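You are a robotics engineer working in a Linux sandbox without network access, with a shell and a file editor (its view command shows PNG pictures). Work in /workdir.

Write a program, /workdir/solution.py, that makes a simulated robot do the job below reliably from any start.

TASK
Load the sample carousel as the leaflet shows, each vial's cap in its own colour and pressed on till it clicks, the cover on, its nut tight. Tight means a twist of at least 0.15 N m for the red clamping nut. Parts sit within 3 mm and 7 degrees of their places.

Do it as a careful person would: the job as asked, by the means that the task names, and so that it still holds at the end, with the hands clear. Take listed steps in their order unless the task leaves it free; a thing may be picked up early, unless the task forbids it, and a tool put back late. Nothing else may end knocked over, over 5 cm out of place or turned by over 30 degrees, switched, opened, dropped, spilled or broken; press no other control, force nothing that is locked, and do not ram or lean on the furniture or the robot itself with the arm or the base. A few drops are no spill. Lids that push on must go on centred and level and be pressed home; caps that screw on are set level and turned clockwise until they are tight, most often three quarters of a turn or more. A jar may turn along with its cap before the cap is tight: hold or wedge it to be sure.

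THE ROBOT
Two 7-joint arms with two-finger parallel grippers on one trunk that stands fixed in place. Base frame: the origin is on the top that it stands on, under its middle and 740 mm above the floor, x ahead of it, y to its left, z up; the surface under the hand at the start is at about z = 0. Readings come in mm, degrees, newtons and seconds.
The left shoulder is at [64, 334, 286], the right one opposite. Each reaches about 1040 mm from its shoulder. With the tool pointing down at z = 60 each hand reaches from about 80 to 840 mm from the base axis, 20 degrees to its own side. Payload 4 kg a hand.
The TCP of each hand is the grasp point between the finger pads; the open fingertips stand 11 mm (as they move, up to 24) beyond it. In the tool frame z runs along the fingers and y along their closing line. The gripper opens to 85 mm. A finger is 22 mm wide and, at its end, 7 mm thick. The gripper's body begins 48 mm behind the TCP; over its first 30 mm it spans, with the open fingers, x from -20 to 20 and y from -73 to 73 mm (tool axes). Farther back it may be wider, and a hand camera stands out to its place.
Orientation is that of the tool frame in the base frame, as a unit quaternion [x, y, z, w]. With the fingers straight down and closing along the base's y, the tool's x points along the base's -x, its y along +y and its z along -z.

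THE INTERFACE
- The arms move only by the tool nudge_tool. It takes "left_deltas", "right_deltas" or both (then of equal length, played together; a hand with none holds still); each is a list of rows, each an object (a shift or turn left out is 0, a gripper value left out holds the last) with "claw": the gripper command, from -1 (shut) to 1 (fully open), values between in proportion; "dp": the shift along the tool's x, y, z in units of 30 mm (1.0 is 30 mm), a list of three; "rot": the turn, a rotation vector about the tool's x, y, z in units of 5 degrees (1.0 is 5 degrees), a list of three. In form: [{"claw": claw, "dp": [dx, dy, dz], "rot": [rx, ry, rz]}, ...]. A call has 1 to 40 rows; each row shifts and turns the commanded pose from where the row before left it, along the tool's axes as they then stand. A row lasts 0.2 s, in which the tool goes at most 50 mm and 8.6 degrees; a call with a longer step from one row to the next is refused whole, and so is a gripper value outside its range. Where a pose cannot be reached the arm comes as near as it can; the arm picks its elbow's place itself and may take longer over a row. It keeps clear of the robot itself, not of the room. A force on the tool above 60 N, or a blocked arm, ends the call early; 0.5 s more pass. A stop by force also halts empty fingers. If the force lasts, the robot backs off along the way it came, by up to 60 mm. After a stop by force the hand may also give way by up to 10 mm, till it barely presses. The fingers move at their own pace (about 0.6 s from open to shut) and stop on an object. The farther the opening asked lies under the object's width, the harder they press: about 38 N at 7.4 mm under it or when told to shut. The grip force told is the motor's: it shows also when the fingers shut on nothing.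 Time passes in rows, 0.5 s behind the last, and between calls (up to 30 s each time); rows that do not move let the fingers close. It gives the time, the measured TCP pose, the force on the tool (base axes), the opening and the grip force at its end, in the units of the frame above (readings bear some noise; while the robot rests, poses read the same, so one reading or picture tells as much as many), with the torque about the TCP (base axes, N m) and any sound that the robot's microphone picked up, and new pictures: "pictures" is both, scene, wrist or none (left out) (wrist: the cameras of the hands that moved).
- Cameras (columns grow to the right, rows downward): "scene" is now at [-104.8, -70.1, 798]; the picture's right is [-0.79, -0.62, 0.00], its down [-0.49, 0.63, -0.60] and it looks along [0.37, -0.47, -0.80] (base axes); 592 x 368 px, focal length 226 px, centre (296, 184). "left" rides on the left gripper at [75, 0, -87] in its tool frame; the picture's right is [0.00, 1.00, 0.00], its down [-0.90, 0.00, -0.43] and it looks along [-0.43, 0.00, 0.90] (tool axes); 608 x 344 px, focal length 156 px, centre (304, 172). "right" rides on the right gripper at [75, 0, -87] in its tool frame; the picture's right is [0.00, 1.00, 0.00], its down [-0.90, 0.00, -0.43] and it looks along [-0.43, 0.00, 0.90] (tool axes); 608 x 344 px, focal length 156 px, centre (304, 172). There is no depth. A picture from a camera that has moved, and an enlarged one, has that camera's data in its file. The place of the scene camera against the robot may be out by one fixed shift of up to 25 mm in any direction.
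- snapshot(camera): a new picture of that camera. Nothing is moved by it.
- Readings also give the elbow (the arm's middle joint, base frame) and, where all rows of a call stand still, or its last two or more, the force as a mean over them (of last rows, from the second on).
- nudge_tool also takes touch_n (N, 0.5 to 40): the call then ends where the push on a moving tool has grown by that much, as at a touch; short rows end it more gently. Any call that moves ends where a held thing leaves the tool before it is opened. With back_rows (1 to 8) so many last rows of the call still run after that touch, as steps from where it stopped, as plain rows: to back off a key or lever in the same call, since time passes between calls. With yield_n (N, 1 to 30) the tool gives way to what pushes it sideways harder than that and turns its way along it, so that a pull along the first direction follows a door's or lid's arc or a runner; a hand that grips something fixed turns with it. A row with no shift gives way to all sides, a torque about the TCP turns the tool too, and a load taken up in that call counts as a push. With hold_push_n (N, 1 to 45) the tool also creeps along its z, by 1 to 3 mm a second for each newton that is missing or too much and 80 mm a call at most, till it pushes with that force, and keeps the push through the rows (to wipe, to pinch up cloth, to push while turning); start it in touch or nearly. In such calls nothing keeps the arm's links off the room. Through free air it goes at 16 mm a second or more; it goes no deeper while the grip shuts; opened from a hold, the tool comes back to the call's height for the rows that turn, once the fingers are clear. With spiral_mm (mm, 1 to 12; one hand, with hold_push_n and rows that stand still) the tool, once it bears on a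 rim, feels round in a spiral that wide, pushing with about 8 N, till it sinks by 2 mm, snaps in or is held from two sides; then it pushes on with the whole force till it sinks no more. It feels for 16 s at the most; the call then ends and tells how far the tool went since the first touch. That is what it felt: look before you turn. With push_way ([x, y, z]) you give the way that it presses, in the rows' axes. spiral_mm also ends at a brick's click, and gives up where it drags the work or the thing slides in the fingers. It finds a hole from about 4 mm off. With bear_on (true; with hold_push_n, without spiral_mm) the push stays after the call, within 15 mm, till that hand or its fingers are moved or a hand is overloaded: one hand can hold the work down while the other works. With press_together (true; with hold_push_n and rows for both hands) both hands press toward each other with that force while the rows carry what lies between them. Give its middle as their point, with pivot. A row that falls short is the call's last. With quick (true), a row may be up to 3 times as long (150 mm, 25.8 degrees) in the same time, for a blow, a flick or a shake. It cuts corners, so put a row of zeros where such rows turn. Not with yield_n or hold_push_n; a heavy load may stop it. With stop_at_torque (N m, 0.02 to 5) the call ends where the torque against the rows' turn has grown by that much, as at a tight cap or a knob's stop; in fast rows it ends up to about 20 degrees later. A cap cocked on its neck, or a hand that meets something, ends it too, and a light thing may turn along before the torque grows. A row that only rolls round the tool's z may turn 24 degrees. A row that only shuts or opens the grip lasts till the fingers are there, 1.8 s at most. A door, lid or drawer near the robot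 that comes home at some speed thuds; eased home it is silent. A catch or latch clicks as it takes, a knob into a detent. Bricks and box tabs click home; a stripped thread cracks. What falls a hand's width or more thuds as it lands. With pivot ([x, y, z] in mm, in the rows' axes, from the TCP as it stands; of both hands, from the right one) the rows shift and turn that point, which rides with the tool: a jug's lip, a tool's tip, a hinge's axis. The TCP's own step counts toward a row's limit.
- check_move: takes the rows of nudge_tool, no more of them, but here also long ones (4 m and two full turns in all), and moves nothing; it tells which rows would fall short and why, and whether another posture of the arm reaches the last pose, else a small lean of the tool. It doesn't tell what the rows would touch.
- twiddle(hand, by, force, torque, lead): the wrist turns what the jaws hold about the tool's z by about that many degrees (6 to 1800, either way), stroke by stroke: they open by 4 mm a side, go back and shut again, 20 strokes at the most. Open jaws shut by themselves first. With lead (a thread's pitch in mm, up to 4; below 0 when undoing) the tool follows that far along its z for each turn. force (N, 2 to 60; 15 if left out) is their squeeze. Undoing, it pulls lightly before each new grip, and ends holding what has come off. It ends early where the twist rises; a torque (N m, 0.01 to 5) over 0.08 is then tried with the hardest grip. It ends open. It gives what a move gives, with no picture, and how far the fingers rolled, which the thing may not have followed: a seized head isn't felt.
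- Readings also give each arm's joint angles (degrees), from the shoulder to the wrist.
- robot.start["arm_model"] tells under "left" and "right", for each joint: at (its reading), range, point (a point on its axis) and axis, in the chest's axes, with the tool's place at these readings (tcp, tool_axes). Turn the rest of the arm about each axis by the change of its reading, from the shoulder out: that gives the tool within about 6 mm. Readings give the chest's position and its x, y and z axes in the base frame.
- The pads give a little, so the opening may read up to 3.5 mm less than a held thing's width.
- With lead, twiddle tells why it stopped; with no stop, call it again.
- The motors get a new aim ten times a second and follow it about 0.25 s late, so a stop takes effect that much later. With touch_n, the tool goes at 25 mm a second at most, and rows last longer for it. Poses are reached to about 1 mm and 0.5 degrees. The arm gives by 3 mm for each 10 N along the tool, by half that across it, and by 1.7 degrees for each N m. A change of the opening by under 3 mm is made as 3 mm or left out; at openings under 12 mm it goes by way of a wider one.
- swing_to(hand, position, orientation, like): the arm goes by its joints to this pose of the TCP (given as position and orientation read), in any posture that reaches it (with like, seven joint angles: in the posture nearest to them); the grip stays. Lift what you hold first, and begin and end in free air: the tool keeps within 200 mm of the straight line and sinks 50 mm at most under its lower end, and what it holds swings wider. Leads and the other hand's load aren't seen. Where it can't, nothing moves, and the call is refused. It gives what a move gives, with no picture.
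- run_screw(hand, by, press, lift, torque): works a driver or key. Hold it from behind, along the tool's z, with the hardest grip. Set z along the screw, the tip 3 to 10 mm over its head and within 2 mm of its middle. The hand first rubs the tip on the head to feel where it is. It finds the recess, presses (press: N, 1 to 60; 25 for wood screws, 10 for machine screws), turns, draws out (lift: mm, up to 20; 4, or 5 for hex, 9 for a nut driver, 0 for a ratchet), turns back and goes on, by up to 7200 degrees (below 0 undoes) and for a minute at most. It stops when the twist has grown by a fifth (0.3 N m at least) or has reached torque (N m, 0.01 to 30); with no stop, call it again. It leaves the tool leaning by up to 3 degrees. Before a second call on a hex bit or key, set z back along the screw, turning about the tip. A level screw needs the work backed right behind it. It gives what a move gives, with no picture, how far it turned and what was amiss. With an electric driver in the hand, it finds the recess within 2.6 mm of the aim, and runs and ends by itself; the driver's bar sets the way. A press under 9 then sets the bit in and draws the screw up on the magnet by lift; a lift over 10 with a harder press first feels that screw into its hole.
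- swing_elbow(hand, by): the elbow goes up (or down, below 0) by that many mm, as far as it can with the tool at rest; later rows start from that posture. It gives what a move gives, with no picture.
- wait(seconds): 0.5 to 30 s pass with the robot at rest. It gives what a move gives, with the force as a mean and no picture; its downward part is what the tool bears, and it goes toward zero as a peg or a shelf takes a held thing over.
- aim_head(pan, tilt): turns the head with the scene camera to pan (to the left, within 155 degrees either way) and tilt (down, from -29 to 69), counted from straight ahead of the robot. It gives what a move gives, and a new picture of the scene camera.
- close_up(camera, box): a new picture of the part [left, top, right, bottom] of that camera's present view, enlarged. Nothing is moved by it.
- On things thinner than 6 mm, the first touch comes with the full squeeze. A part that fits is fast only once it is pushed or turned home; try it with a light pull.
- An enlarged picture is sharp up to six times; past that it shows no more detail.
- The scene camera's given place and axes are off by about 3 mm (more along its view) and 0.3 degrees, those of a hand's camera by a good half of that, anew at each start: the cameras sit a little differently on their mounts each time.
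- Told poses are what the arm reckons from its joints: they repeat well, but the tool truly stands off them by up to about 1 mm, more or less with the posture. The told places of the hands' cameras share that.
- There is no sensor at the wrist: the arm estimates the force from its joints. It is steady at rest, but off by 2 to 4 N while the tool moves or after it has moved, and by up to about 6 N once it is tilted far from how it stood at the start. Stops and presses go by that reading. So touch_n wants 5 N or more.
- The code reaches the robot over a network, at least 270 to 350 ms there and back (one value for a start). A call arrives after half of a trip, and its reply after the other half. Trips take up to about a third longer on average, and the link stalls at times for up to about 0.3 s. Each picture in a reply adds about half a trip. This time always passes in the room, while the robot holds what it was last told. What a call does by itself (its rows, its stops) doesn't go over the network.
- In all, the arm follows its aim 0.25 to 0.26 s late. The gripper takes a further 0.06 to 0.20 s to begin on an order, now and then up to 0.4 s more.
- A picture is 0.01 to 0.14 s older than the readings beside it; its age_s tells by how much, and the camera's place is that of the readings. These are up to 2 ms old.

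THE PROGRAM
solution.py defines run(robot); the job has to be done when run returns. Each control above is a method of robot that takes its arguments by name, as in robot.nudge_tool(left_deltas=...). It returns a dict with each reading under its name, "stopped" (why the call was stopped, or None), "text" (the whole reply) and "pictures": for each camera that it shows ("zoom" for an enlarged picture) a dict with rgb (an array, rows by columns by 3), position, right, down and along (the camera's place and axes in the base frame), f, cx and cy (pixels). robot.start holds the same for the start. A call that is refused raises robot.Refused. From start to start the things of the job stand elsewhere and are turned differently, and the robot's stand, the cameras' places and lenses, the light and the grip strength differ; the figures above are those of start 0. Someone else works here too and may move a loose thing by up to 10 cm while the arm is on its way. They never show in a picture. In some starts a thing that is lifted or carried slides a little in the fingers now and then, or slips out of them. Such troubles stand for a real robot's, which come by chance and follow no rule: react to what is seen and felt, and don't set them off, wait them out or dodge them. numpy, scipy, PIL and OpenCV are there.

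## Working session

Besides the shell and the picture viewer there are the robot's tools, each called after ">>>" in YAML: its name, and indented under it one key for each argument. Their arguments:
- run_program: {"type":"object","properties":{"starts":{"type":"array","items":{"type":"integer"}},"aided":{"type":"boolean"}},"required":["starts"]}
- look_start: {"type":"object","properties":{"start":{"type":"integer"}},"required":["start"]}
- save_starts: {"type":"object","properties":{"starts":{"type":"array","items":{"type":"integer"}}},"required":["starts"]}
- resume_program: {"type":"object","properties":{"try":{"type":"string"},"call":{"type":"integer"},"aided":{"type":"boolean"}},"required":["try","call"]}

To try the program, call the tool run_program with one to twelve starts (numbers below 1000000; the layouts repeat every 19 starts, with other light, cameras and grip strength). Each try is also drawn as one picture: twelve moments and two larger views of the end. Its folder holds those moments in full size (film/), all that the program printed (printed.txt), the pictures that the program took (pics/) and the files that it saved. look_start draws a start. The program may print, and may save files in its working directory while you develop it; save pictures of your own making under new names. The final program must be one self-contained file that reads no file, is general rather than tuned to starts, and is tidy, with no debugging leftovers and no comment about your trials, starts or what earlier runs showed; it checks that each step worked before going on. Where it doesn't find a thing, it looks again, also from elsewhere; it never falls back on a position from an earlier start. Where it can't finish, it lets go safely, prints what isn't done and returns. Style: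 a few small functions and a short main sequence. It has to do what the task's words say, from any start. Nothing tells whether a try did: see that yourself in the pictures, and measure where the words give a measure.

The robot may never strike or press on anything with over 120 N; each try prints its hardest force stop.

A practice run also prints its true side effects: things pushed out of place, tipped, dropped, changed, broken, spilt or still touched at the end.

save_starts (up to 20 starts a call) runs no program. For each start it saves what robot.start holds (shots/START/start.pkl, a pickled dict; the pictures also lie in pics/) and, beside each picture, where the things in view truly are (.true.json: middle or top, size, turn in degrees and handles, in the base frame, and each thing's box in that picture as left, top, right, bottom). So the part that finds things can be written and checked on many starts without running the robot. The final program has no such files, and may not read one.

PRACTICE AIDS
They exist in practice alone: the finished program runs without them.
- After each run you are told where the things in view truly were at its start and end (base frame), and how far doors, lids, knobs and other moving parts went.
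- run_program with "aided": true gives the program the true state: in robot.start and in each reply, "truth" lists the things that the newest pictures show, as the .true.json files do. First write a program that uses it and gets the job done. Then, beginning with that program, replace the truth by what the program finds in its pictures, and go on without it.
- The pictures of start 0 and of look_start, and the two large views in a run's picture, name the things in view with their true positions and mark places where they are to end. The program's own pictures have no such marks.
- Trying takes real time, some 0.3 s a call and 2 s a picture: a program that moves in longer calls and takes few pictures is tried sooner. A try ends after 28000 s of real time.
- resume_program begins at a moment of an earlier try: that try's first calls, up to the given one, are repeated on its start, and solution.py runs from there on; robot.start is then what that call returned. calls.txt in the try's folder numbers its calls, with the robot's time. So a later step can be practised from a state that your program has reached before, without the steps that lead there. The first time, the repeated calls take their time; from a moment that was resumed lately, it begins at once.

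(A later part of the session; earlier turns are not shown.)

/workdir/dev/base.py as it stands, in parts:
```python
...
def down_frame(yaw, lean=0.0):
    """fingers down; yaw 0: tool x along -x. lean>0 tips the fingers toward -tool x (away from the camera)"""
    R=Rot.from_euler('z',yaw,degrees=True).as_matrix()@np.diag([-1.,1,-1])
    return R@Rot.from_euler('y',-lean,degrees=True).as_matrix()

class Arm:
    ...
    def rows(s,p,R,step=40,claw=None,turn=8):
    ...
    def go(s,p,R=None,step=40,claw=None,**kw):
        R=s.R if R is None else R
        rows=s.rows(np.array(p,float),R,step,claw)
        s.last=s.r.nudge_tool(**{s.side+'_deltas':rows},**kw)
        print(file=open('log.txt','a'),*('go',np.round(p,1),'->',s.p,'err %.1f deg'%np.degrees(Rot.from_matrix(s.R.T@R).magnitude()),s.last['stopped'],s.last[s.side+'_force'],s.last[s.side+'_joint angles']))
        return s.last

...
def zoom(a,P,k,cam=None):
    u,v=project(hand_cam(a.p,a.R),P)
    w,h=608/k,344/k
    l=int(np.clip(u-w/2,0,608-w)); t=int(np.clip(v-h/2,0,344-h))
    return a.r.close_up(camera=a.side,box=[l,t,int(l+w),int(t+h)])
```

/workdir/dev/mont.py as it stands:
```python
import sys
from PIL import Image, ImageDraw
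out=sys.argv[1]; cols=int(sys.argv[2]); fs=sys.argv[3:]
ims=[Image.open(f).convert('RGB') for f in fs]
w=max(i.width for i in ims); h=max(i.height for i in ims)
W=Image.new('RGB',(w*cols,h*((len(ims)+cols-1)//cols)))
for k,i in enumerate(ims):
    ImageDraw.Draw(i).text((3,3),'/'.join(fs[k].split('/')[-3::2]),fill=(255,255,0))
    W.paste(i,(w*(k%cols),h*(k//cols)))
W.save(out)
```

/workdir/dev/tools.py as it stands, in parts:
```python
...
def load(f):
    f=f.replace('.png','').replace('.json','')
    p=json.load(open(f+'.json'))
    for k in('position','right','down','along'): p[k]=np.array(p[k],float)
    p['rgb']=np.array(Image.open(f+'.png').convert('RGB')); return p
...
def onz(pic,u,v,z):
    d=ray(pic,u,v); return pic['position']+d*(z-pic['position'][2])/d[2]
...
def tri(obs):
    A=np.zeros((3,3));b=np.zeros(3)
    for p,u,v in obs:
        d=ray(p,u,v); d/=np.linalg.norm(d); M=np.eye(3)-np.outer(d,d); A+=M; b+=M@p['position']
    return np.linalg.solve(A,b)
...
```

View /workdir/pics/m.png

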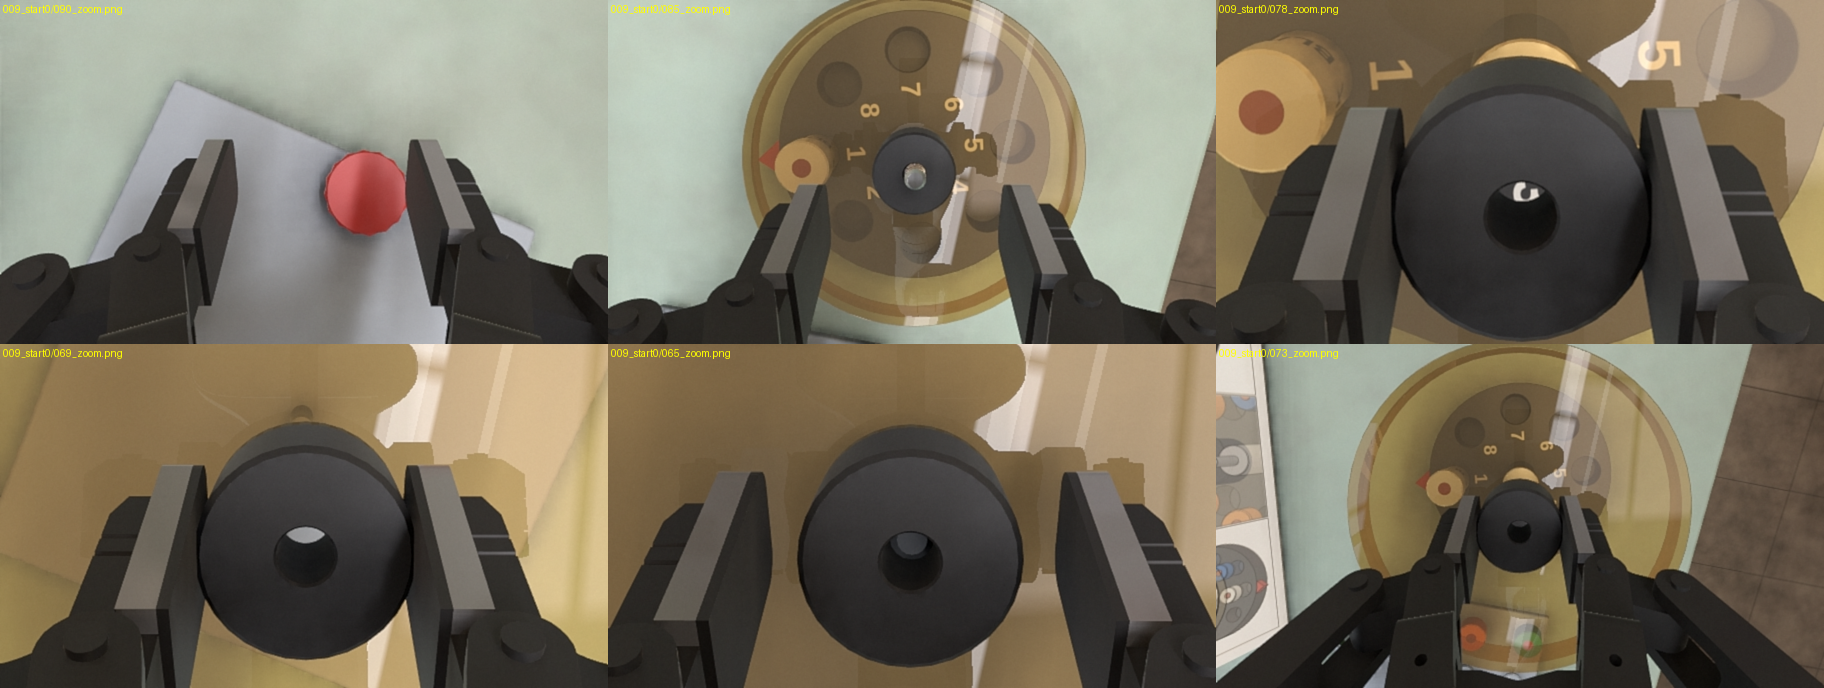

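```bash
cd /workdir; cat > /tmp/a.py <<'E'
import sys; sys.path.insert(0,'dev')
from tools import *
p=load('runs/009_start0/pics/090_zoom'); q=load('runs/005_start0/pics/017_zoom')
print(tri([(p,366,192),(q,1488-1216,650-344)]))
for z in (18,20,22,24): print(z,onz(p,366,192,z),np.linalg.norm(onz(p,325,192,z)-onz(p,407,192,z)), onz(q,1488-1216,650-344,z))
E
python3 /tmp/a.py
cp dev/base.py solution.py; cat >> solution.py <<'E'
def log(*a): print(*a,file=open('log.txt','a'))
def run(robot):
    a=Arm(robot)
    def grip(w,**kw):
        a.last=robot.nudge_tool(right_deltas=[{'claw':w/42.5-1}]*1,**kw); log('grip',w,a.last['right_gripper_width'],a.last['right_finger_force'],a.p,a.last['right_force'])
    def txt(): log('  T',{k:v for k,v in a.last.items() if k not in robot.start and k!='truth' and 'allow' not in k and k!='stopped'}, a.last['right_force'],a.last['right_ft_torque'],a.p)
    def down(P,R,hs=(25,12,4,0)):
        for h in hs: a.go(np.array(P)+[0,0,h],R,step=10)
    a.last=robot.wait(seconds=.5)
    N=np.array([752.5,-868.,6])
    for lean in (-20,-25,-30,-35):
        R=down_frame(143,lean); G=N+[0,0,8]-R[:,2]*15
        log(lean,robot.check_move(right_deltas=a.rows(G,R,step=400,turn=90))['text'])
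    R=down_frame(143,-30); G=N+[0,0,8]-R[:,2]*15
    a.go(G+[0,0,60],R); zoom(a,N+[0,0,10],6); down(G,R); zoom(a,a.p+a.R@[0,0,15],5); grip(20); a.go(G+[0,0,110],R,step=20); zoom(a,a.p+a.R@[0,0,15],5)
E
```

```text
[ 753.29192598 -866.17840687   22.5716752 ]
18 [ 752.14499147 -867.25759421   18.        ] 32.01568633163918 [ 757.09348056 -868.64534361   18.        ]
20 [ 752.32418942 -867.15002636   20.        ] 31.673272574081647 [ 755.71559142 -867.16871954   20.        ]
22 [ 752.50338737 -867.0424585    22.        ] 31.33085881652396 [ 754.33770227 -865.69209547   22.        ]
24 [ 752.68258533 -866.93489065   24.        ] 30.988445058966334 [ 752.95981313 -864.2154714    24.        ]
```

>>> resume_program:
  try: "009_start0"
  call: 75
  aided: true

```text
start 0: the program ran to its end; ended at 113 s after 15 calls; force stops 0; side effects: as knob is still touched; picture: runs/010_start0/film.png
truly, at the start (base frame, mm): sample carousel middle [504.0, -626.0, 50.0], turned 150.0 degrees; white vial middle [377.0, -419.0, 30.0], turned -45.0 degrees; blue vial middle [351.0, -285.0, 24.0], turned 137.0 degrees; blue vial middle [408.0, -450.0, 30.0], turned -45.0 degrees; orange vial middle [346.0, -388.0, 30.0], turned -45.0 degrees; green vial middle [472.0, -449.0, 30.0], turned -45.0 degrees; orange vial middle [249.0, -393.0, 24.0], turned 33.0 degrees; orange vial middle [441.0, -418.0, 30.0], turned -45.0 degrees; carousel cover middle [700.0, -765.0, 23.0], turned 123.0 degrees; white snap cap middle [374.0, -484.0, 12.0], turned 135.0 degrees; blue snap cap middle [259.0, -481.0, 6.0], turned -140.0 degrees; blue snap cap middle [327.0, -346.0, 6.0], turned -160.0 degrees; orange snap cap middle [312.0, -540.0, 6.0], turned 5.0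 degrees; green snap cap middle [372.0, -553.0, 12.0], turned 90.0 degrees; orange snap cap middle [300.0, -443.0, 12.0], turned -23.0 degrees; orange snap cap middle [405.0, -515.0, 12.0], turned 135.0 degrees
truly, at the end (base frame, mm): sample carousel middle [504.0, -626.0, 50.0], turned 150.0 degrees; white vial middle [527.0, -586.0, 31.0], turned -16.0 degrees; blue vial middle [351.0, -285.0, 24.0], turned 137.0 degrees; blue vial middle [408.0, -450.0, 30.0], turned -45.0 degrees; orange vial middle [345.0, -388.0, 30.0], turned -45.0 degrees; green vial middle [471.0, -449.0, 30.0], turned -45.0 degrees; orange vial middle [249.0, -393.0, 24.0], turned 33.0 degrees; orange vial middle [440.0, -418.0, 30.0], turned -45.0 degrees; carousel cover middle [501.0, -631.0, 69.0], turned 124.0 degrees; white snap cap middle [527.0, -586.0, 51.0], turned 165.0 degrees; blue snap cap middle [259.0, -481.0, 6.0], turned -140.0 degrees; blue snap cap middle [327.0, -346.0, 6.0], turned -160.0 degrees; orange snap cap middle [312.0, -540.0, 6.0], turned 5.0 degrees; green snap cap middle [372.0, -553.0, 12.0], turned 90.0 degrees; orange snap cap middle [300.0, -443.0, 12.0], turned -23.0 degrees; orange snap cap middle [405.0, -515.0, 12.0], turned 135.0 degrees
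```

```bash
cd /workdir; cat runs/010_start0/log.txt | cut -c1-400; python3 dev/mont.py pics/m.png 3 runs/010_start0/pics/*_zoom.png
```

```text
-20 right hand would fall short: row 1 (row 1: joint 4 at its end (1 is at the shoulder); short by 27.0 mm and 7.0 degrees; no clear posture reaches the last pose from here; it does with the tool turned by [-18.0, -24.0, 0.0] degrees about the base axes)
-25 right hand would fall short: row 1 (row 1: joint 4 at its end (1 is at the shoulder); short by 4.0 mm and 1.0 degrees; no clear posture reaches the last pose from here; it does with the tool turned by [-9.0, -12.0, 0.0] degrees about the base axes)
-30 every row is in reach
-35 every row is in reach
go [ 746.5 -863.5   87. ] -> [ 747.3 -862.3   86.8] err 0.2 deg None [1.1, 0.5, 0.4] [-39.3, 74.1, -6.7, 24.8, 6.7, 51.4, -0.6]
go [ 746.5 -863.5   52. ] -> [ 746.1 -864.7   52.1] err 0.1 deg None [0.4, -1.1, -0.5] [-39.5, 76.3, -6.4, 26.2, 6.7, 47.7, -0.6]
go [ 746.5 -863.5   39. ] -> [ 747.  -863.4   39.3] err 0.1 deg None [0.3, -0.7, 0.3] [-39.3, 77.0, -6.3, 26.8, 6.7, 46.3, -0.8]
go [ 746.5 -863.5   31. ] -> [ 745.8 -863.6   31.2] err 0.1 deg None [-0.5, -0.6, 0.4] [-39.4, 77.4, -6.2, 27.6, 6.7, 45.2, -0.8]
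go [ 746.5 -863.5   27. ] -> [ 747.1 -864.8   30.4] err 0.4 deg None [-0.9, -0.8, 4.2] [-39.3, 77.8, -6.0, 26.8, 6.7, 45.5, -1.4]
grip 20 31.2 37.3 [ 748.5 -864.3   32.3] [0.9, -0.8, 5.5]
go [ 746.5 -863.5  137. ] -> [ 745.9 -863.1  130.8] err 0.6 deg None [0.1, -1.2, -0.2] [-39.0, 73.1, -6.2, 18.7, 5.9, 58.8, 0.2]
```

View /workdir/pics/m.png

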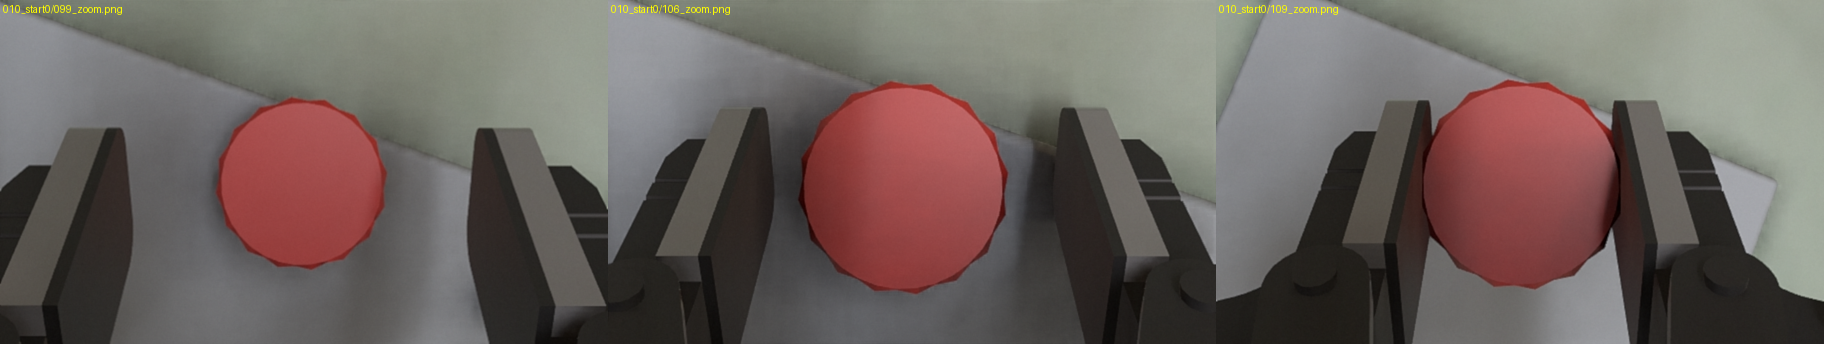

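```bash
cd /workdir; cp dev/base.py solution.py; cat >> solution.py <<'E'
def log(*a): print(*a,file=open('log.txt','a'))
def run(robot):
    a=Arm(robot)
    def grip(w,**kw):
        a.last=robot.nudge_tool(right_deltas=[{'claw':w/42.5-1}]*1,**kw); log('grip',w,a.last['right_gripper_width'],a.last['right_finger_force'],a.p,a.last['right_force'])
    def txt(): log('  T',{k:v for k,v in a.last.items() if k not in robot.start and k!='truth' and 'allow' not in k and k!='stopped'}, a.last['right_force'],a.last['right_ft_torque'],a.p,a.last['right_gripper_width'],a.last['stopped'])
    def down(P,R,hs=(25,12,4,0)):
        for h in hs: a.go(np.array(P)+[0,0,h],R,step=10)
    def tr(name):
        r=robot.snapshot(camera='right'); log('  TRUE',[(t['centre'],t['tilt'],t['yaw']) for t in r['truth'] if t['name']==name])
    a.last=robot.wait(seconds=.5)
    R=down_frame(143,-30); off=np.array([748.5,-864.3,32.3])-[752.5,-867,6]
    C=np.array([501.4,-630.75,0])
    a.go(C+[0,0,130]+off,R); down(C+[0,0,103]+off,R); zoom(a,a.p+a.R@[0,0,15],5)
    a.go(C+[0,0,75]+off,R,step=3,touch_n=5); txt(); zoom(a,a.p+a.R@[0,0,15],5)
    grip(46); zoom(a,a.p+a.R@[0,0,15],5); a.go(a.p+[0,0,40],R); 
    R=down_frame(143,0); a.go(C+[0,0,150],R); zoom(a,C+[0,0,95],6)
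    a.go(C+[30,-20,100],down_frame(143,50)) if 0 else None
    down(C+[0,0,115],R); zoom(a,C+[0,0,95],5)
    a.last=robot.twiddle(hand='right',by=720,lead=1.25,torque=0.25); txt(); log(a.last['text'][:600]); zoom(a,C+[0,0,60],2); tr('sample carousel')
E
```

```text
(no output)
```

>>> resume_program:
  try: "010_start0"
  call: 90
  aided: true

```text
start 0: the program ran to its end; ended at 186 s after 22 calls; force stops 0; side effects: none; picture: runs/011_start0/film.png
truly, at the start (base frame, mm): sample carousel middle [504.0, -626.0, 50.0], turned 150.0 degrees; white vial middle [377.0, -419.0, 30.0], turned -45.0 degrees; blue vial middle [351.0, -285.0, 24.0], turned 137.0 degrees; blue vial middle [408.0, -450.0, 30.0], turned -45.0 degrees; orange vial middle [346.0, -388.0, 30.0], turned -45.0 degrees; green vial middle [472.0, -449.0, 30.0], turned -45.0 degrees; orange vial middle [249.0, -393.0, 24.0], turned 33.0 degrees; orange vial middle [441.0, -418.0, 30.0], turned -45.0 degrees; carousel cover middle [700.0, -765.0, 23.0], turned 123.0 degrees; white snap cap middle [374.0, -484.0, 12.0], turned 135.0 degrees; blue snap cap middle [259.0, -481.0, 6.0], turned -140.0 degrees; blue snap cap middle [327.0, -346.0, 6.0], turned -160.0 degrees; orange snap cap middle [312.0, -540.0, 6.0], turned 5.0 degrees; green snap cap middle [372.0, -553.0, 12.0], turned 90.0 degrees; orange snap cap middle [300.0, -443.0, 12.0], turned -23.0 degrees; orange snap cap middle [405.0, -515.0, 12.0], turned 135.0 degrees
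truly, at the end (base frame, mm): sample carousel middle [504.0, -626.0, 50.0], turned 149.0 degrees; white vial middle [528.0, -586.0, 31.0], turned -17.0 degrees; blue vial middle [351.0, -285.0, 24.0], turned 137.0 degrees; blue vial middle [408.0, -450.0, 30.0], turned -45.0 degrees; orange vial middle [345.0, -388.0, 30.0], turned -45.0 degrees; green vial middle [471.0, -449.0, 30.0], turned -45.0 degrees; orange vial middle [249.0, -393.0, 24.0], turned 33.0 degrees; orange vial middle [440.0, -418.0, 30.0], turned -45.0 degrees; carousel cover middle [501.0, -630.0, 69.0], turned 123.0 degrees; white snap cap middle [528.0, -586.0, 51.0], turned 164.0 degrees; blue snap cap middle [259.0, -481.0, 6.0], turned -140.0 degrees; blue snap cap middle [327.0, -346.0, 6.0], turned -160.0 degrees; orange snap cap middle [312.0, -540.0, 6.0], turned 5.0 degrees; green snap cap middle [372.0, -553.0, 12.0], turned 90.0 degrees; orange snap cap middle [300.0, -443.0, 12.0], turned -23.0 degrees; orange snap cap middle [405.0, -515.0, 12.0], turned 135.0 degrees
```

```bash
cd /workdir; cat runs/011_start0/log.txt | cut -c1-700; python3 dev/mont.py pics/m.png 3 runs/011_start0/pics/*_zoom.png
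```

```text
go [ 497.4 -628.   156.3] -> [ 498.2 -626.6  157.5] err 0.3 deg None [0.9, -0.9, -0.7] [-33.4, 24.7, -0.5, 115.6, 12.7, 10.4, -15.8]
go [ 497.4 -628.   154.3] -> [ 497.5 -627.7  153.5] err 0.4 deg None [1.3, -0.3, 0.1] [-33.4, 25.1, -0.2, 116.2, 12.8, 9.0, -16.3]
go [ 497.4 -628.   141.3] -> [ 497.3 -628.9  141.5] err 0.2 deg None [1.1, -1.7, 1.0] [-33.8, 26.6, -0.2, 116.9, 13.1, 6.7, -15.9]
go [ 497.4 -628.   133.3] -> [ 497.8 -627.9  133.1] err 0.3 deg None [0.6, 0.2, -0.2] [-31.8, 27.6, 1.9, 117.4, 13.2, 5.4, -16.5]
go [ 497.4 -628.   129.3] -> [ 496.4 -628.1  129.3] err 0.2 deg None [0.6, 0.0, -0.3] [-32.9, 27.9, 1.0, 117.9, 13.2, 4.3, -16.2]
go [ 497.4 -628.   101.3] -> [ 496.8 -627.9  123.7] err 0.2 deg stopped in row 4 (right hand): the force on the tool changed by as much as was asked; the commanded pose now lies on the row's line, as far along as the tool got [-0.2, -1.7, 1.4] [-32.4, 28.7, 1.5, 118.1, 13.1, 3.4, -16.3]
  T {'stopped in row 4 (right hand)': "the force on the tool changed by as much as was asked; the commanded pose now lies on the row's line, as far along as the tool got"} [-0.2, -1.7, 1.4] [0.09, 0.33, 0.24] [ 496.8 -627.9  123.7] 31.2 stopped in row 4 (right hand): the force on the tool changed by as much as was asked; the commanded pose now lies on the row's line, as far along as the tool got
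grip 46 46.4 0.0 [ 497.2 -628.1  124. ] [0.7, -2.1, 1.0]
go [ 497.2 -628.1  164. ] -> [ 497.5 -627.8  164.6] err 0.4 deg None [0.1, -1.3, 0.1] [-34.2, 23.8, -1.2, 115.8, 12.6, 10.5, -15.5]
go [ 501.4 -630.8  150. ] -> [ 501.4 -631.   149.8] err 0.3 deg None [-0.3, -0.9, 0.3] [-39.0, 38.9, -8.1, 81.0, 6.0, 60.6, -7.4]
go [ 501.4 -630.8  140. ] -> [ 501.  -630.3  139.6] err 0.3 deg None [0.0, 0.1, 0.3] [-38.9, 39.6, -7.9, 81.9, 6.1, 59.1, -7.6]
go [ 501.4 -630.8  127. ] -> [ 501.8 -630.7  127.1] err 0.4 deg None [-0.4, -0.2, -0.6] [-39.3, 40.5, -8.1, 82.8, 5.9, 57.0, -6.8]
go [ 501.4 -630.8  119. ] -> [ 500.6 -630.8  119.1] err 0.3 deg None [0.0, 0.0, 0.4] [-38.8, 41.0, -7.6, 83.4, 6.2, 56.1, -7.7]
go [ 501.4 -630.8  115. ] -> [ 502.2 -631.   114.7] err 0.3 deg None [0.3, 0.3, -0.6] [-38.6, 41.5, -7.5, 83.3, 6.3, 55.6, -7.7]
  T {'left_mean force': [-0.05, 0.24, -0.2], 'right_mean force': [-0.29, -0.38, -0.23], 'fingers rolled': 720.0, 'strokes': 5} [-0.3, -0.4, -0.3] [-0.05, -0.04, -0.08] [ 501.7 -630.5  112.2] 46.8 None
time_s: 185.0
left_position: [376.1, -1.8, 255.1]
left_orientation: [0.0, 1.0, 0.0, 0.0]
left_force: [-0.1, 0.3, -0.2]
left_mean force: [-0.05, 0.24, -0.2]
left_ft_torque: [-0.02, -0.01, 0.0]
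left_gripper_width: 85.2
left_finger_force: 0.1
left_joint angles: [48.4, 22.8, 3.1, 87.5, -1.3, 69.7, 134.9]
left_elbow: [173.0, 211.1, 674.1]
right_position: [501.7, -630.5, 112.2]
right_orientation: [0.321, 0.947, 0.003, 0.007]
right_force: [-0.3, -0.4, -0.3]
right_mean force: [-0.29, -0.38, -0.23]
right_ft_torque: [-0.05, -0.04, -0.08]
right_gripper_width: 46.8
right_finger_force: 0.1
right_joint angl
  TRUE [([504.0, -626.0, 50.0], 0, 149.0)]
```

View /workdir/pics/m.png

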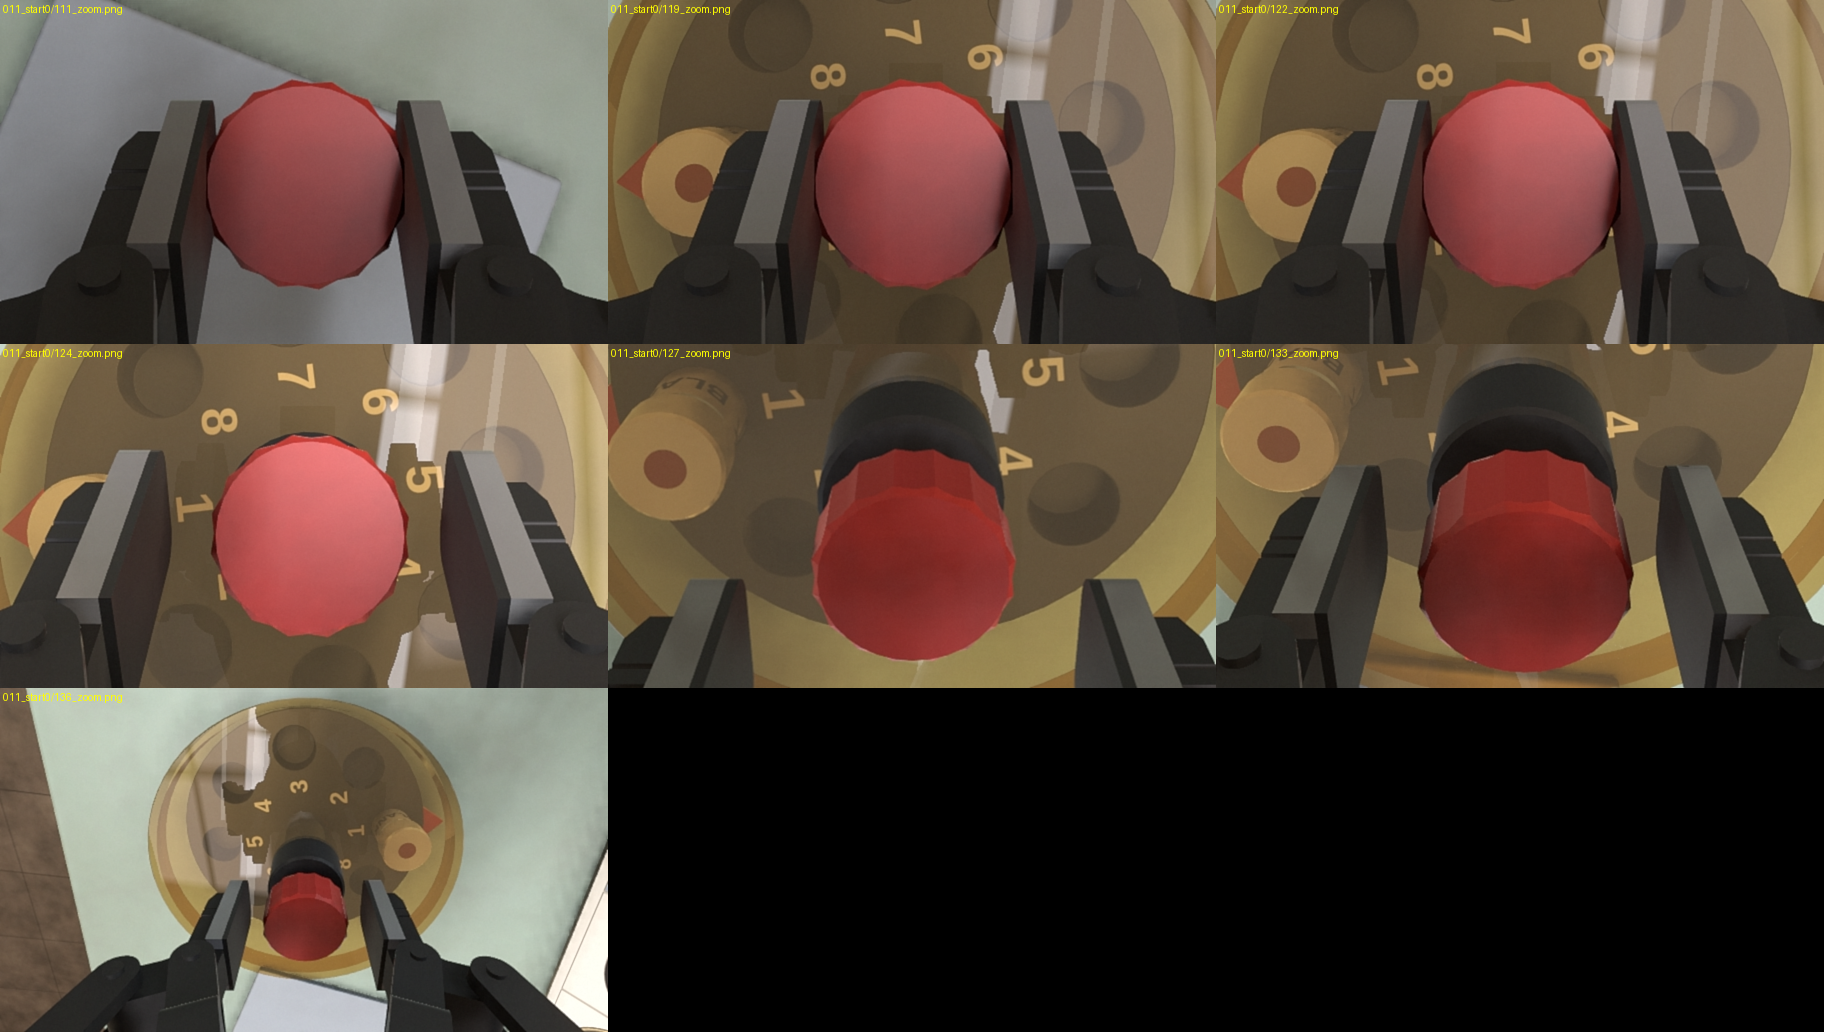

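```bash
cd /workdir; tail -3 runs/011_start0/calls.txt; cp dev/base.py solution.py; cat >> solution.py <<'E'
def log(*a): print(*a,file=open('log.txt','a'))
def run(robot):
    a=Arm(robot)
    def txt(): log('  T',{k:v for k,v in a.last.items() if k not in robot.start and k!='truth' and 'allow' not in k and k!='stopped'}, a.last['right_force'],a.last['right_ft_torque'],a.p,a.last['right_gripper_width'],a.last['stopped'],a.last['right_joint angles'])
    def tr(name):
        r=robot.snapshot(camera='right'); log('  TRUE',[(t['centre'],t['tilt'],t['yaw']) for t in r['truth'] if t['name'] in name])
    a.last=robot.wait(seconds=.5)
    C=np.array([501.4,-630.75,0])
    for i in range(4):
        a.last=robot.twiddle(hand='right',by=720,lead=1.25,torque=0.25); txt(); log(a.last['text'].split('head pan')[-1][:600]); zoom(a,C+[0,0,90],5); tr(['sample carousel','red clamping nut'])
        if a.last['fingers rolled']<700: break
E
```

```text
110 185.0 s twiddle
111 185.3 s close_up
112 185.8 s snapshot
```

>>> resume_program:
  try: "011_start0"
  call: 112
  aided: true

```text
start 0: the program ran to its end; ended at 318 s after 7 calls; force stops 0; side effects: none; picture: runs/012_start0/film.png
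truly, at the start (base frame, mm): sample carousel middle [504.0, -626.0, 50.0], turned 150.0 degrees; white vial middle [377.0, -419.0, 30.0], turned -45.0 degrees; blue vial middle [351.0, -285.0, 24.0], turned 137.0 degrees; blue vial middle [408.0, -450.0, 30.0], turned -45.0 degrees; orange vial middle [346.0, -388.0, 30.0], turned -45.0 degrees; green vial middle [472.0, -449.0, 30.0], turned -45.0 degrees; orange vial middle [249.0, -393.0, 24.0], turned 33.0 degrees; orange vial middle [441.0, -418.0, 30.0], turned -45.0 degrees; carousel cover middle [700.0, -765.0, 23.0], turned 123.0 degrees; white snap cap middle [374.0, -484.0, 12.0], turned 135.0 degrees; blue snap cap middle [259.0, -481.0, 6.0], turned -140.0 degrees; blue snap cap middle [327.0, -346.0, 6.0], turned -160.0 degrees; orange snap cap middle [312.0, -540.0, 6.0], turned 5.0 degrees; green snap cap middle [372.0, -553.0, 12.0], turned 90.0 degrees; orange snap cap middle [300.0, -443.0, 12.0], turned -23.0 degrees; orange snap cap middle [405.0, -515.0, 12.0], turned 135.0 degrees
truly, at the end (base frame, mm): sample carousel middle [503.0, -629.0, 50.0], turned 134.0 degrees; white vial middle [537.0, -596.0, 31.0], turned -32.0 degrees; blue vial middle [351.0, -285.0, 24.0], turned 137.0 degrees; blue vial middle [408.0, -450.0, 30.0], turned -45.0 degrees; orange vial middle [345.0, -388.0, 30.0], turned -45.0 degrees; green vial middle [471.0, -449.0, 30.0], turned -45.0 degrees; orange vial middle [249.0, -393.0, 24.0], turned 33.0 degrees; orange vial middle [440.0, -418.0, 30.0], turned -45.0 degrees; carousel cover middle [499.0, -632.0, 69.0], turned -126.0 degrees; white snap cap middle [537.0, -596.0, 51.0], turned 150.0 degrees; blue snap cap middle [259.0, -481.0, 6.0],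 turned -140.0 degrees; blue snap cap middle [327.0, -346.0, 6.0], turned -160.0 degrees; orange snap cap middle [312.0, -540.0, 6.0], turned 5.0 degrees; green snap cap middle [372.0, -553.0, 12.0], turned 90.0 degrees; orange snap cap middle [300.0, -443.0, 12.0], turned -23.0 degrees; orange snap cap middle [405.0, -515.0, 12.0], turned 135.0 degrees
```

```bash
cd /workdir; cat runs/012_start0/log.txt | cut -c1-900; python3 dev/mont.py pics/m.png 3 runs/012_start0/pics/*_zoom.png; ls runs/012_start0/pics/
```

```text
  T {'left_mean force': [-0.06, 0.31, -0.19], 'right_mean force': [0.42, 0.0, -0.85], 'fingers rolled': 720.0, 'strokes': 5} [0.5, -0.1, -0.6] [0.07, 0.1, 0.02] [ 500.8 -630.7  110.5] 46.8 None [-6.0, 49.0, 51.9, 86.6, -41.6, 63.9, -151.3]
, tilt: [-51.8, 53.0]
fingers rolled: 720.0
strokes: 5
  TRUE [([503.0, -626.0, 50.0], 0, 149.0)]
  T {'left_mean force': [0.03, 0.33, -0.19], 'right_mean force': [0.43, -1.4, -1.41], 'fingers rolled': 610.0, 'strokes': 6} [0.4, -1.3, -1.5] [0.07, 0.18, 0.07] [ 499.9 -632.5  108.9] 46.4 None [-19.3, 42.9, 26.0, 85.0, -20.1, 56.7, -57.4]
, tilt: [-51.8, 53.0]
fingers rolled: 610.0
strokes: 6
  TRUE [([503.0, -629.0, 50.0], 0, 134.0)]
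139_right.json
139_right.png
143_zoom.json
143_zoom.png
144_right.json
144_right.png
147_zoom.json
147_zoom.png
148_right.json
148_right.png
```

View /workdir/pics/m.png

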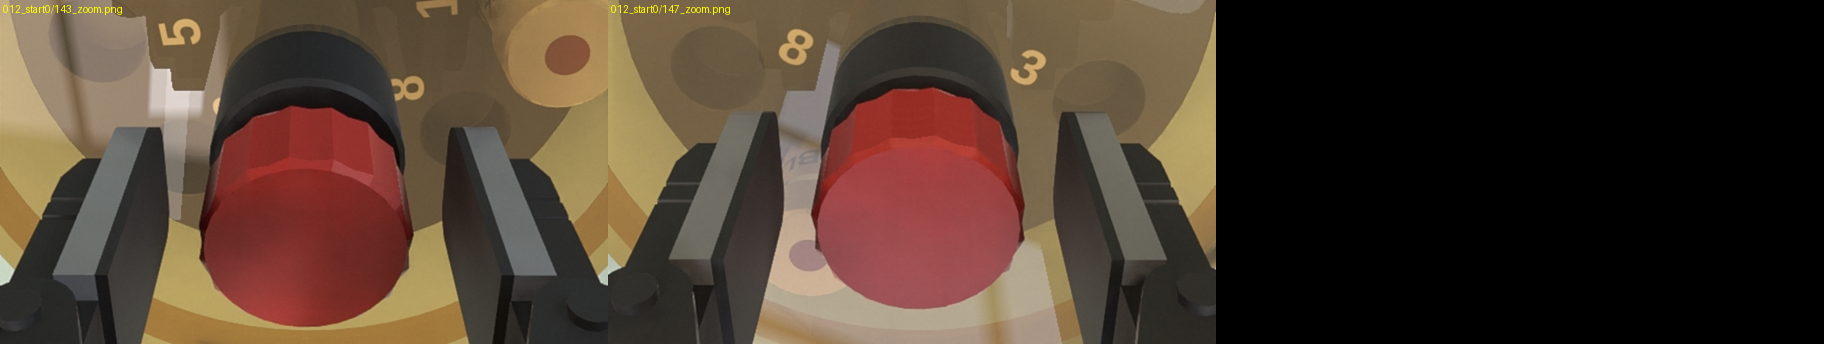

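```bash
cd /workdir; tail -3 runs/012_start0/calls.txt; cp dev/base.py solution.py; cat >> solution.py <<'E'
def log(*a): print(*a,file=open('log.txt','a'))
def run(robot):
    a=Arm(robot)
    def txt(n=''): log(n,{k:v for k,v in a.last.items() if k not in robot.start and k!='truth' and 'allow' not in k and k!='stopped' and 'left' not in k}, a.last['right_force'],a.last['right_ft_torque'],a.p,a.last['right_gripper_width'],a.last['stopped'],a.last['right_joint angles'][-1])
    def tr(name):
        r=robot.snapshot(camera='right'); log('  TRUE',[(t['centre'],t['tilt'],t['yaw']) for t in r['truth'] if t['name'] in name])
    def n(rows,**kw): a.last=robot.nudge_tool(right_deltas=rows,**kw)
    a.last=robot.wait(seconds=.5)
    C=np.array([499.6,-632.3,0]); R=a.R
    a.go(C+[0,0,130],R)
    for i in range(3): n([{'rot':[0,0,.6]},{},{},{}]); txt('free')
    for i in range(3): n([{'rot':[0,0,-.6]},{},{},{}]); txt('freeback')
    a.go(C+[0,0,113],R); n([{'claw':-1}]); txt('grip'); zoom(a,C+[0,0,90],5)
    n([{}]*6,hold_push_n=20); txt('push')
    for i in range(24):
        n([{'rot':[0,0,.8]},{},{},{}],hold_push_n=20); txt(i)
        if i%4==3: tr(['sample carousel','carousel cover'])
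    zoom(a,C+[0,0,90],5)
E
```

```text
117 316.8 s twiddle
118 317.1 s close_up
119 317.6 s snapshot
```

>>> resume_program:
  try: "012_start0"
  call: 119
  aided: true

```text
start 0: the program ran to its end; ended at 379 s after 43 calls; force stops 0; side effects: as knob is still touched; picture: runs/013_start0/film.png
truly, at the start (base frame, mm): sample carousel middle [504.0, -626.0, 50.0], turned 150.0 degrees; white vial middle [377.0, -419.0, 30.0], turned -45.0 degrees; blue vial middle [351.0, -285.0, 24.0], turned 137.0 degrees; blue vial middle [408.0, -450.0, 30.0], turned -45.0 degrees; orange vial middle [346.0, -388.0, 30.0], turned -45.0 degrees; green vial middle [472.0, -449.0, 30.0], turned -45.0 degrees; orange vial middle [249.0, -393.0, 24.0], turned 33.0 degrees; orange vial middle [441.0, -418.0, 30.0], turned -45.0 degrees; carousel cover middle [700.0, -765.0, 23.0], turned 123.0 degrees; white snap cap middle [374.0, -484.0, 12.0], turned 135.0 degrees; blue snap cap middle [259.0, -481.0, 6.0], turned -140.0 degrees; blue snap cap middle [327.0, -346.0, 6.0], turned -160.0 degrees; orange snap cap middle [312.0, -540.0, 6.0], turned 5.0 degrees; green snap cap middle [372.0, -553.0, 12.0], turned 90.0 degrees; orange snap cap middle [300.0, -443.0, 12.0], turned -23.0 degrees; orange snap cap middle [405.0, -515.0, 12.0], turned 135.0 degrees
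truly, at the end (base frame, mm): sample carousel middle [504.0, -629.0, 50.0], turned 134.0 degrees; white vial middle [537.0, -596.0, 31.0], turned -32.0 degrees; blue vial middle [351.0, -285.0, 24.0], turned 137.0 degrees; blue vial middle [408.0, -450.0, 30.0], turned -45.0 degrees; orange vial middle [345.0, -388.0, 30.0], turned -45.0 degrees; green vial middle [471.0, -449.0, 30.0], turned -45.0 degrees; orange vial middle [249.0, -393.0, 24.0], turned 33.0 degrees; orange vial middle [440.0, -418.0, 30.0], turned -45.0 degrees; carousel cover middle [499.0, -632.0, 69.0], turned -127.0 degrees; white snap cap middle [537.0, -596.0, 51.0], turned 150.0 degrees; blue snap cap middle [259.0, -481.0, 6.0], turned -140.0 degrees; blue snap cap middle [327.0, -346.0, 6.0], turned -160.0 degrees; orange snap cap middle [312.0, -540.0, 6.0], turned 5.0 degrees; green snap cap middle [372.0, -553.0, 12.0], turned 90.0 degrees; orange snap cap middle [300.0, -443.0, 12.0], turned -23.0 degrees; orange snap cap middle [405.0, -515.0, 12.0], turned 135.0 degrees
```

```bash
cd /workdir; cat runs/013_start0/log.txt | cut -c1-260
```

```text
go [ 499.6 -632.3  130. ] -> [ 498.8 -632.8  129.3] err 0.2 deg None [0.0, -0.4, -0.5] [-18.9, 41.2, 26.6, 84.1, -19.3, 59.0, -58.0]
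free {'right_mean force': [0.04, 1.27, -0.19]} [-0.1, 1.3, -0.1] [-0.22, 0.02, -0.03] [ 498.7 -632.5  129.7] 46.4 None -60.4
free {'right_mean force': [0.28, 0.34, -0.37]} [0.3, 0.5, -0.4] [-0.06, 0.13, 0.06] [ 498.7 -632.6  129.8] 46.4 None -62.9
free {'right_mean force': [0.94, -0.16, 0.01]} [0.9, -0.2, 0.0] [-0.13, 0.32, 0.03] [ 499.5 -632.   129.7] 46.4 None -65.5
freeback {'right_mean force': [0.64, -0.59, -0.99]} [0.5, -0.5, -1.1] [-0.04, 0.14, 0.0] [ 499.5 -632.   129.8] 46.4 None -63.4
freeback {'right_mean force': [0.56, 0.83, -0.75]} [0.7, 0.9, -0.7] [-0.31, 0.31, 0.03] [ 498.8 -632.4  129.6] 46.4 None -60.6
freeback {'right_mean force': [0.46, -0.89, 0.21]} [0.4, -0.9, 0.4] [0.11, 0.22, -0.11] [ 499.  -632.2  130.1] 46.4 None -58.0
go [ 499.6 -632.3  113. ] -> [ 500.1 -632.5  113.1] err 0.2 deg None [0.8, -0.3, 0.3] [-19.3, 42.7, 26.0, 84.6, -20.0, 57.4, -57.4]
grip {'right_mean force': [0.35, -0.16, 0.3]} [0.4, -0.2, 0.2] [-0.08, 0.22, 0.05] [ 499.7 -632.6  113.1] 31.6 None -57.4
push {'right_mean force': [-4.85, 3.59, 17.13]} [-5.2, 3.7, 18.8] [0.05, 0.39, 0.01] [ 499.7 -632.6  113.1] 31.6 None -57.3
0 {'right_mean force': [-4.25, 3.8, 19.81]} [-4.3, 3.8, 19.3] [0.21, 0.43, 0.07] [ 499.6 -632.6  113. ] 31.6 None -60.5
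1 {'right_mean force': [-6.67, 4.89, 19.64]} [-7.1, 5.1, 20.3] [0.09, 0.14, 0.14] [ 499.6 -632.6  112.9] 31.6 None -64.0
2 {'right_mean force': [-5.29, 4.91, 19.72]} [-5.4, 5.1, 19.4] [-0.14, 0.32, 0.08] [ 499.6 -632.6  112.8] 31.6 None -67.5
3 {'right_mean force': [-6.03, 5.72, 19.7]} [-6.0, 5.8, 19.6] [0.0, 0.01, 0.11] [ 499.6 -632.6  112.7] 31.6 None -70.6
  TRUE [([503.0, -629.0, 50.0], 0, 134.0), ([499.0, -632.0, 69.0], 0, -126.0)]
4 {'right_mean force': [-5.04, 4.16, 20.47]} [-5.0, 4.1, 20.2] [0.01, 0.25, 0.1] [ 499.4 -633.   112.5] 31.6 None -73.9
5 {'right_mean force': [-4.62, 3.97, 19.67]} [-5.1, 4.4, 21.0] [0.1, 0.3, 0.1] [ 499.5 -632.9  112.4] 31.6 None -77.4
6 {'right_mean force': [-4.33, 3.22, 19.83]} [-4.5, 3.6, 19.8] [0.22, 0.39, 0.03] [ 499.4 -632.9  112.4] 31.6 None -80.4
7 {'right_mean force': [-4.85, 5.18, 18.95]} [-4.5, 4.9, 18.0] [-0.19, 0.25, 0.03] [ 499.5 -632.7  111.5] 31.6 None -84.2
  TRUE [([503.0, -629.0, 50.0], 0, 134.0), ([499.0, -632.0, 69.0], 0, -126.0)]
8 {'right_mean force': [-4.42, 4.66, 19.81]} [-4.4, 4.8, 20.1] [0.04, 0.32, 0.07] [ 499.5 -632.7  111.3] 31.6 None -87.4
9 {'right_mean force': [-4.99, 4.13, 20.03]} [-5.3, 4.1, 20.9] [0.15, 0.22, 0.19] [ 499.5 -632.7  111.1] 31.6 None -90.8
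10 {'right_mean force': [-5.24, 4.73, 19.92]} [-5.3, 4.8, 20.5] [0.15, 0.31, 0.02] [ 499.5 -632.7  111. ] 31.6 None -93.9
11 {'right_mean force': [-3.95, 4.13, 20.78]} [-4.0, 4.1, 21.0] [0.17, 0.46, 0.02] [ 499.6 -632.6  110.9] 31.6 None -97.5
  TRUE [([503.0, -629.0, 50.0], 0, 134.0), ([499.0, -632.0, 69.0], 0, -126.0)]
12 {'right_mean force': [-5.34, 4.75, 19.33]} [-5.4, 4.7, 19.6] [0.0, 0.18, 0.16] [ 499.6 -632.6  110.8] 31.6 None -100.9
13 {'right_mean force': [-4.85, 3.78, 20.01]} [-4.6, 3.6, 19.8] [0.16, 0.31, 0.09] [ 499.6 -632.6  110.7] 31.6 None -104.1
14 {'right_mean force': [-4.42, 4.8, 19.35]} [-4.2, 4.7, 18.7] [0.03, 0.21, 0.2] [ 499.7 -632.6  110.6] 31.6 None -107.4
15 {'right_mean force': [-5.68, 3.48, 20.01]} [-5.7, 3.5, 19.6] [0.41, 0.04, 0.07] [ 499.7 -632.5  110.5] 31.6 None -111.1
  TRUE [([503.0, -629.0, 50.0], 0, 134.0), ([499.0, -632.0, 69.0], 0, -126.0)]
16 {'right_mean force': [-4.56, 4.08, 20.04]} [-4.6, 4.2, 19.8] [0.25, 0.38, 0.01] [ 499.8 -632.6  110.4] 31.6 None -114.4
17 {'right_mean force': [-5.42, 3.9, 19.87]} [-5.3, 4.0, 20.0] [0.22, 0.21, 0.08] [ 499.8 -632.7  110.3] 31.6 None -118.1
18 {'right_mean force': [-6.05, 3.66, 19.48]} [-6.0, 3.5, 18.9] [0.22, -0.04, 0.08] [ 499.9 -632.7  110.1] 31.6 None -121.5
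19 {'right_mean force': [-4.98, 3.27, 19.61]} [-5.4, 3.5, 20.6] [0.1, 0.16, -0.05] [ 500.  -632.7  109.9] 31.6 None -124.9
  TRUE [([504.0, -629.0, 50.0], 0, 134.0), ([499.0, -632.0, 69.0], 0, -126.0)]
20 {'right_mean force': [-4.05, 4.03, 19.94]} [-4.0, 4.0, 20.2] [0.18, 0.45, 0.19] [ 500.1 -632.8  109.8] 31.6 None -128.3
21 {'right_mean force': [-6.23, 4.38, 19.73]} [-6.1, 4.3, 19.3] [0.02, 0.21, 0.16] [ 500.1 -632.7  109.7] 31.6 None -131.4
22 {'right_mean force': [-5.51, 4.84, 20.23]} [-5.7, 5.0, 21.1] [0.11, 0.05, 0.13] [ 500.1 -632.7  109.6] 31.6 None -134.8
23 {'right_mean force': [-5.37, 4.38, 19.96]} [-5.5, 4.3, 20.8] [0.22, 0.14, 0.23] [ 500.2 -632.8  109.5] 31.6 None -138.5
  TRUE [([504.0, -629.0, 50.0], 0, 134.0), ([499.0, -632.0, 69.0], 0, -127.0)]
```

```bash
cd /workdir; python3 dev/mont.py pics/m.png 3 runs/013_start0/pics/*_zoom.png; cp dev/base.py solution.py; cat >> solution.py <<'E'
def log(*a): print(*a,file=open('log.txt','a'))
def run(robot):
    a=Arm(robot)
    def txt(n=''): log(n,{k:v for k,v in a.last.items() if k not in robot.start and k!='truth' and 'allow' not in k and k!='stopped' and 'left' not in k},a.last['right_ft_torque'],a.p,a.last['right_gripper_width'],a.last['right_joint angles'][-1])
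    def tr(name):
        r=robot.snapshot(camera='right'); log('  TRUE',[(t['centre'],t['tilt'],t['yaw']) for t in r['truth'] if t['name'] in name])
    def n(rows,**kw): a.last=robot.nudge_tool(right_deltas=rows,**kw)
    a.last=robot.wait(seconds=.5)
    C=np.array([499.8,-632.5,0])
    for k in range(5):
        n([{'claw':.1}]); R=down_frame(200,0); a.go(C+[0,0,125],R); a.go(C+[0,0,115],R); a.go(C+[0,0,115],R); zoom(a,C+[0,0,90],6); n([{'claw':-1}]); txt('grip')
        for i in range(6):
            n([{'rot':[0,0,1]}]*4+[{},{}],hold_push_n=12); txt(i)
        tr(['sample carousel','carousel cover'])
    n([{'claw':.1}]);zoom(a,C+[0,0,90],6)
E
```

```text
(no output)
```

>>> resume_program:
  try: "013_start0"
  call: 162

```text
start 0: the program crashed; ended at 397 s after 14 calls; force stops 0; side effects: as cover is still touched; picture: runs/014_start0/film.png
truly, at the start (base frame, mm): sample carousel middle [504.0, -626.0, 50.0], turned 150.0 degrees; white vial middle [377.0, -419.0, 30.0], turned -45.0 degrees; blue vial middle [351.0, -285.0, 24.0], turned 137.0 degrees; blue vial middle [408.0, -450.0, 30.0], turned -45.0 degrees; orange vial middle [346.0, -388.0, 30.0], turned -45.0 degrees; green vial middle [472.0, -449.0, 30.0], turned -45.0 degrees; orange vial middle [249.0, -393.0, 24.0], turned 33.0 degrees; orange vial middle [441.0, -418.0, 30.0], turned -45.0 degrees; carousel cover middle [700.0, -765.0, 23.0], turned 123.0 degrees; white snap cap middle [374.0, -484.0, 12.0], turned 135.0 degrees; blue snap cap middle [259.0, -481.0, 6.0], turned -140.0 degrees; blue snap cap middle [327.0, -346.0, 6.0], turned -160.0 degrees; orange snap cap middle [312.0, -540.0, 6.0], turned 5.0 degrees; green snap cap middle [372.0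, -553.0, 12.0], turned 90.0 degrees; orange snap cap middle [300.0, -443.0, 12.0], turned -23.0 degrees; orange snap cap middle [405.0, -515.0, 12.0], turned 135.0 degrees
truly, at the end (base frame, mm): sample carousel middle [503.0, -629.0, 50.0], turned 134.0 degrees; white vial middle [537.0, -596.0, 31.0], turned -32.0 degrees; blue vial middle [351.0, -285.0, 24.0], turned 137.0 degrees; blue vial middle [408.0, -450.0, 30.0], turned -45.0 degrees; orange vial middle [345.0, -388.0, 30.0], turned -45.0 degrees; green vial middle [471.0, -449.0, 30.0], turned -45.0 degrees; orange vial middle [249.0, -393.0, 24.0], turned 33.0 degrees; orange vial middle [440.0, -418.0, 30.0], turned -45.0 degrees; carousel cover middle [499.0, -632.0, 69.0], turned -127.0 degrees; white snap cap middle [537.0, -596.0, 51.0], turned 149.0 degrees; blue snap cap middle [259.0, -481.0, 6.0], turned -140.0 degrees; blue snap cap middle [327.0, -346.0, 6.0], turned -160.0 degrees; orange snap cap middle [312.0, -540.0, 6.0], turned 5.0 degrees; green snap cap middle [372.0, -553.0, 12.0], turned 90.0 degrees; orange snap cap middle [300.0, -443.0, 12.0], turned -23.0 degrees; orange snap cap middle [405.0, -515.0, 12.0], turned 135.0 degrees
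Traceback (most recent call last):
  File "solution.py", line 63, in run
    tr(['sample carousel','carousel cover'])
    ~~^^^^^^^^^^^^^^^^^^^^^^^^^^^^^^^^^^^^^^
  File "solution.py", line 55, in tr
    r=robot.snapshot(camera='right'); log('  TRUE',[(t['centre'],t['tilt'],t['yaw']) for t in r['truth'] if t['name'] in name])
                                                                                              ~^^^^^^^^^
KeyError: 'truth'
```

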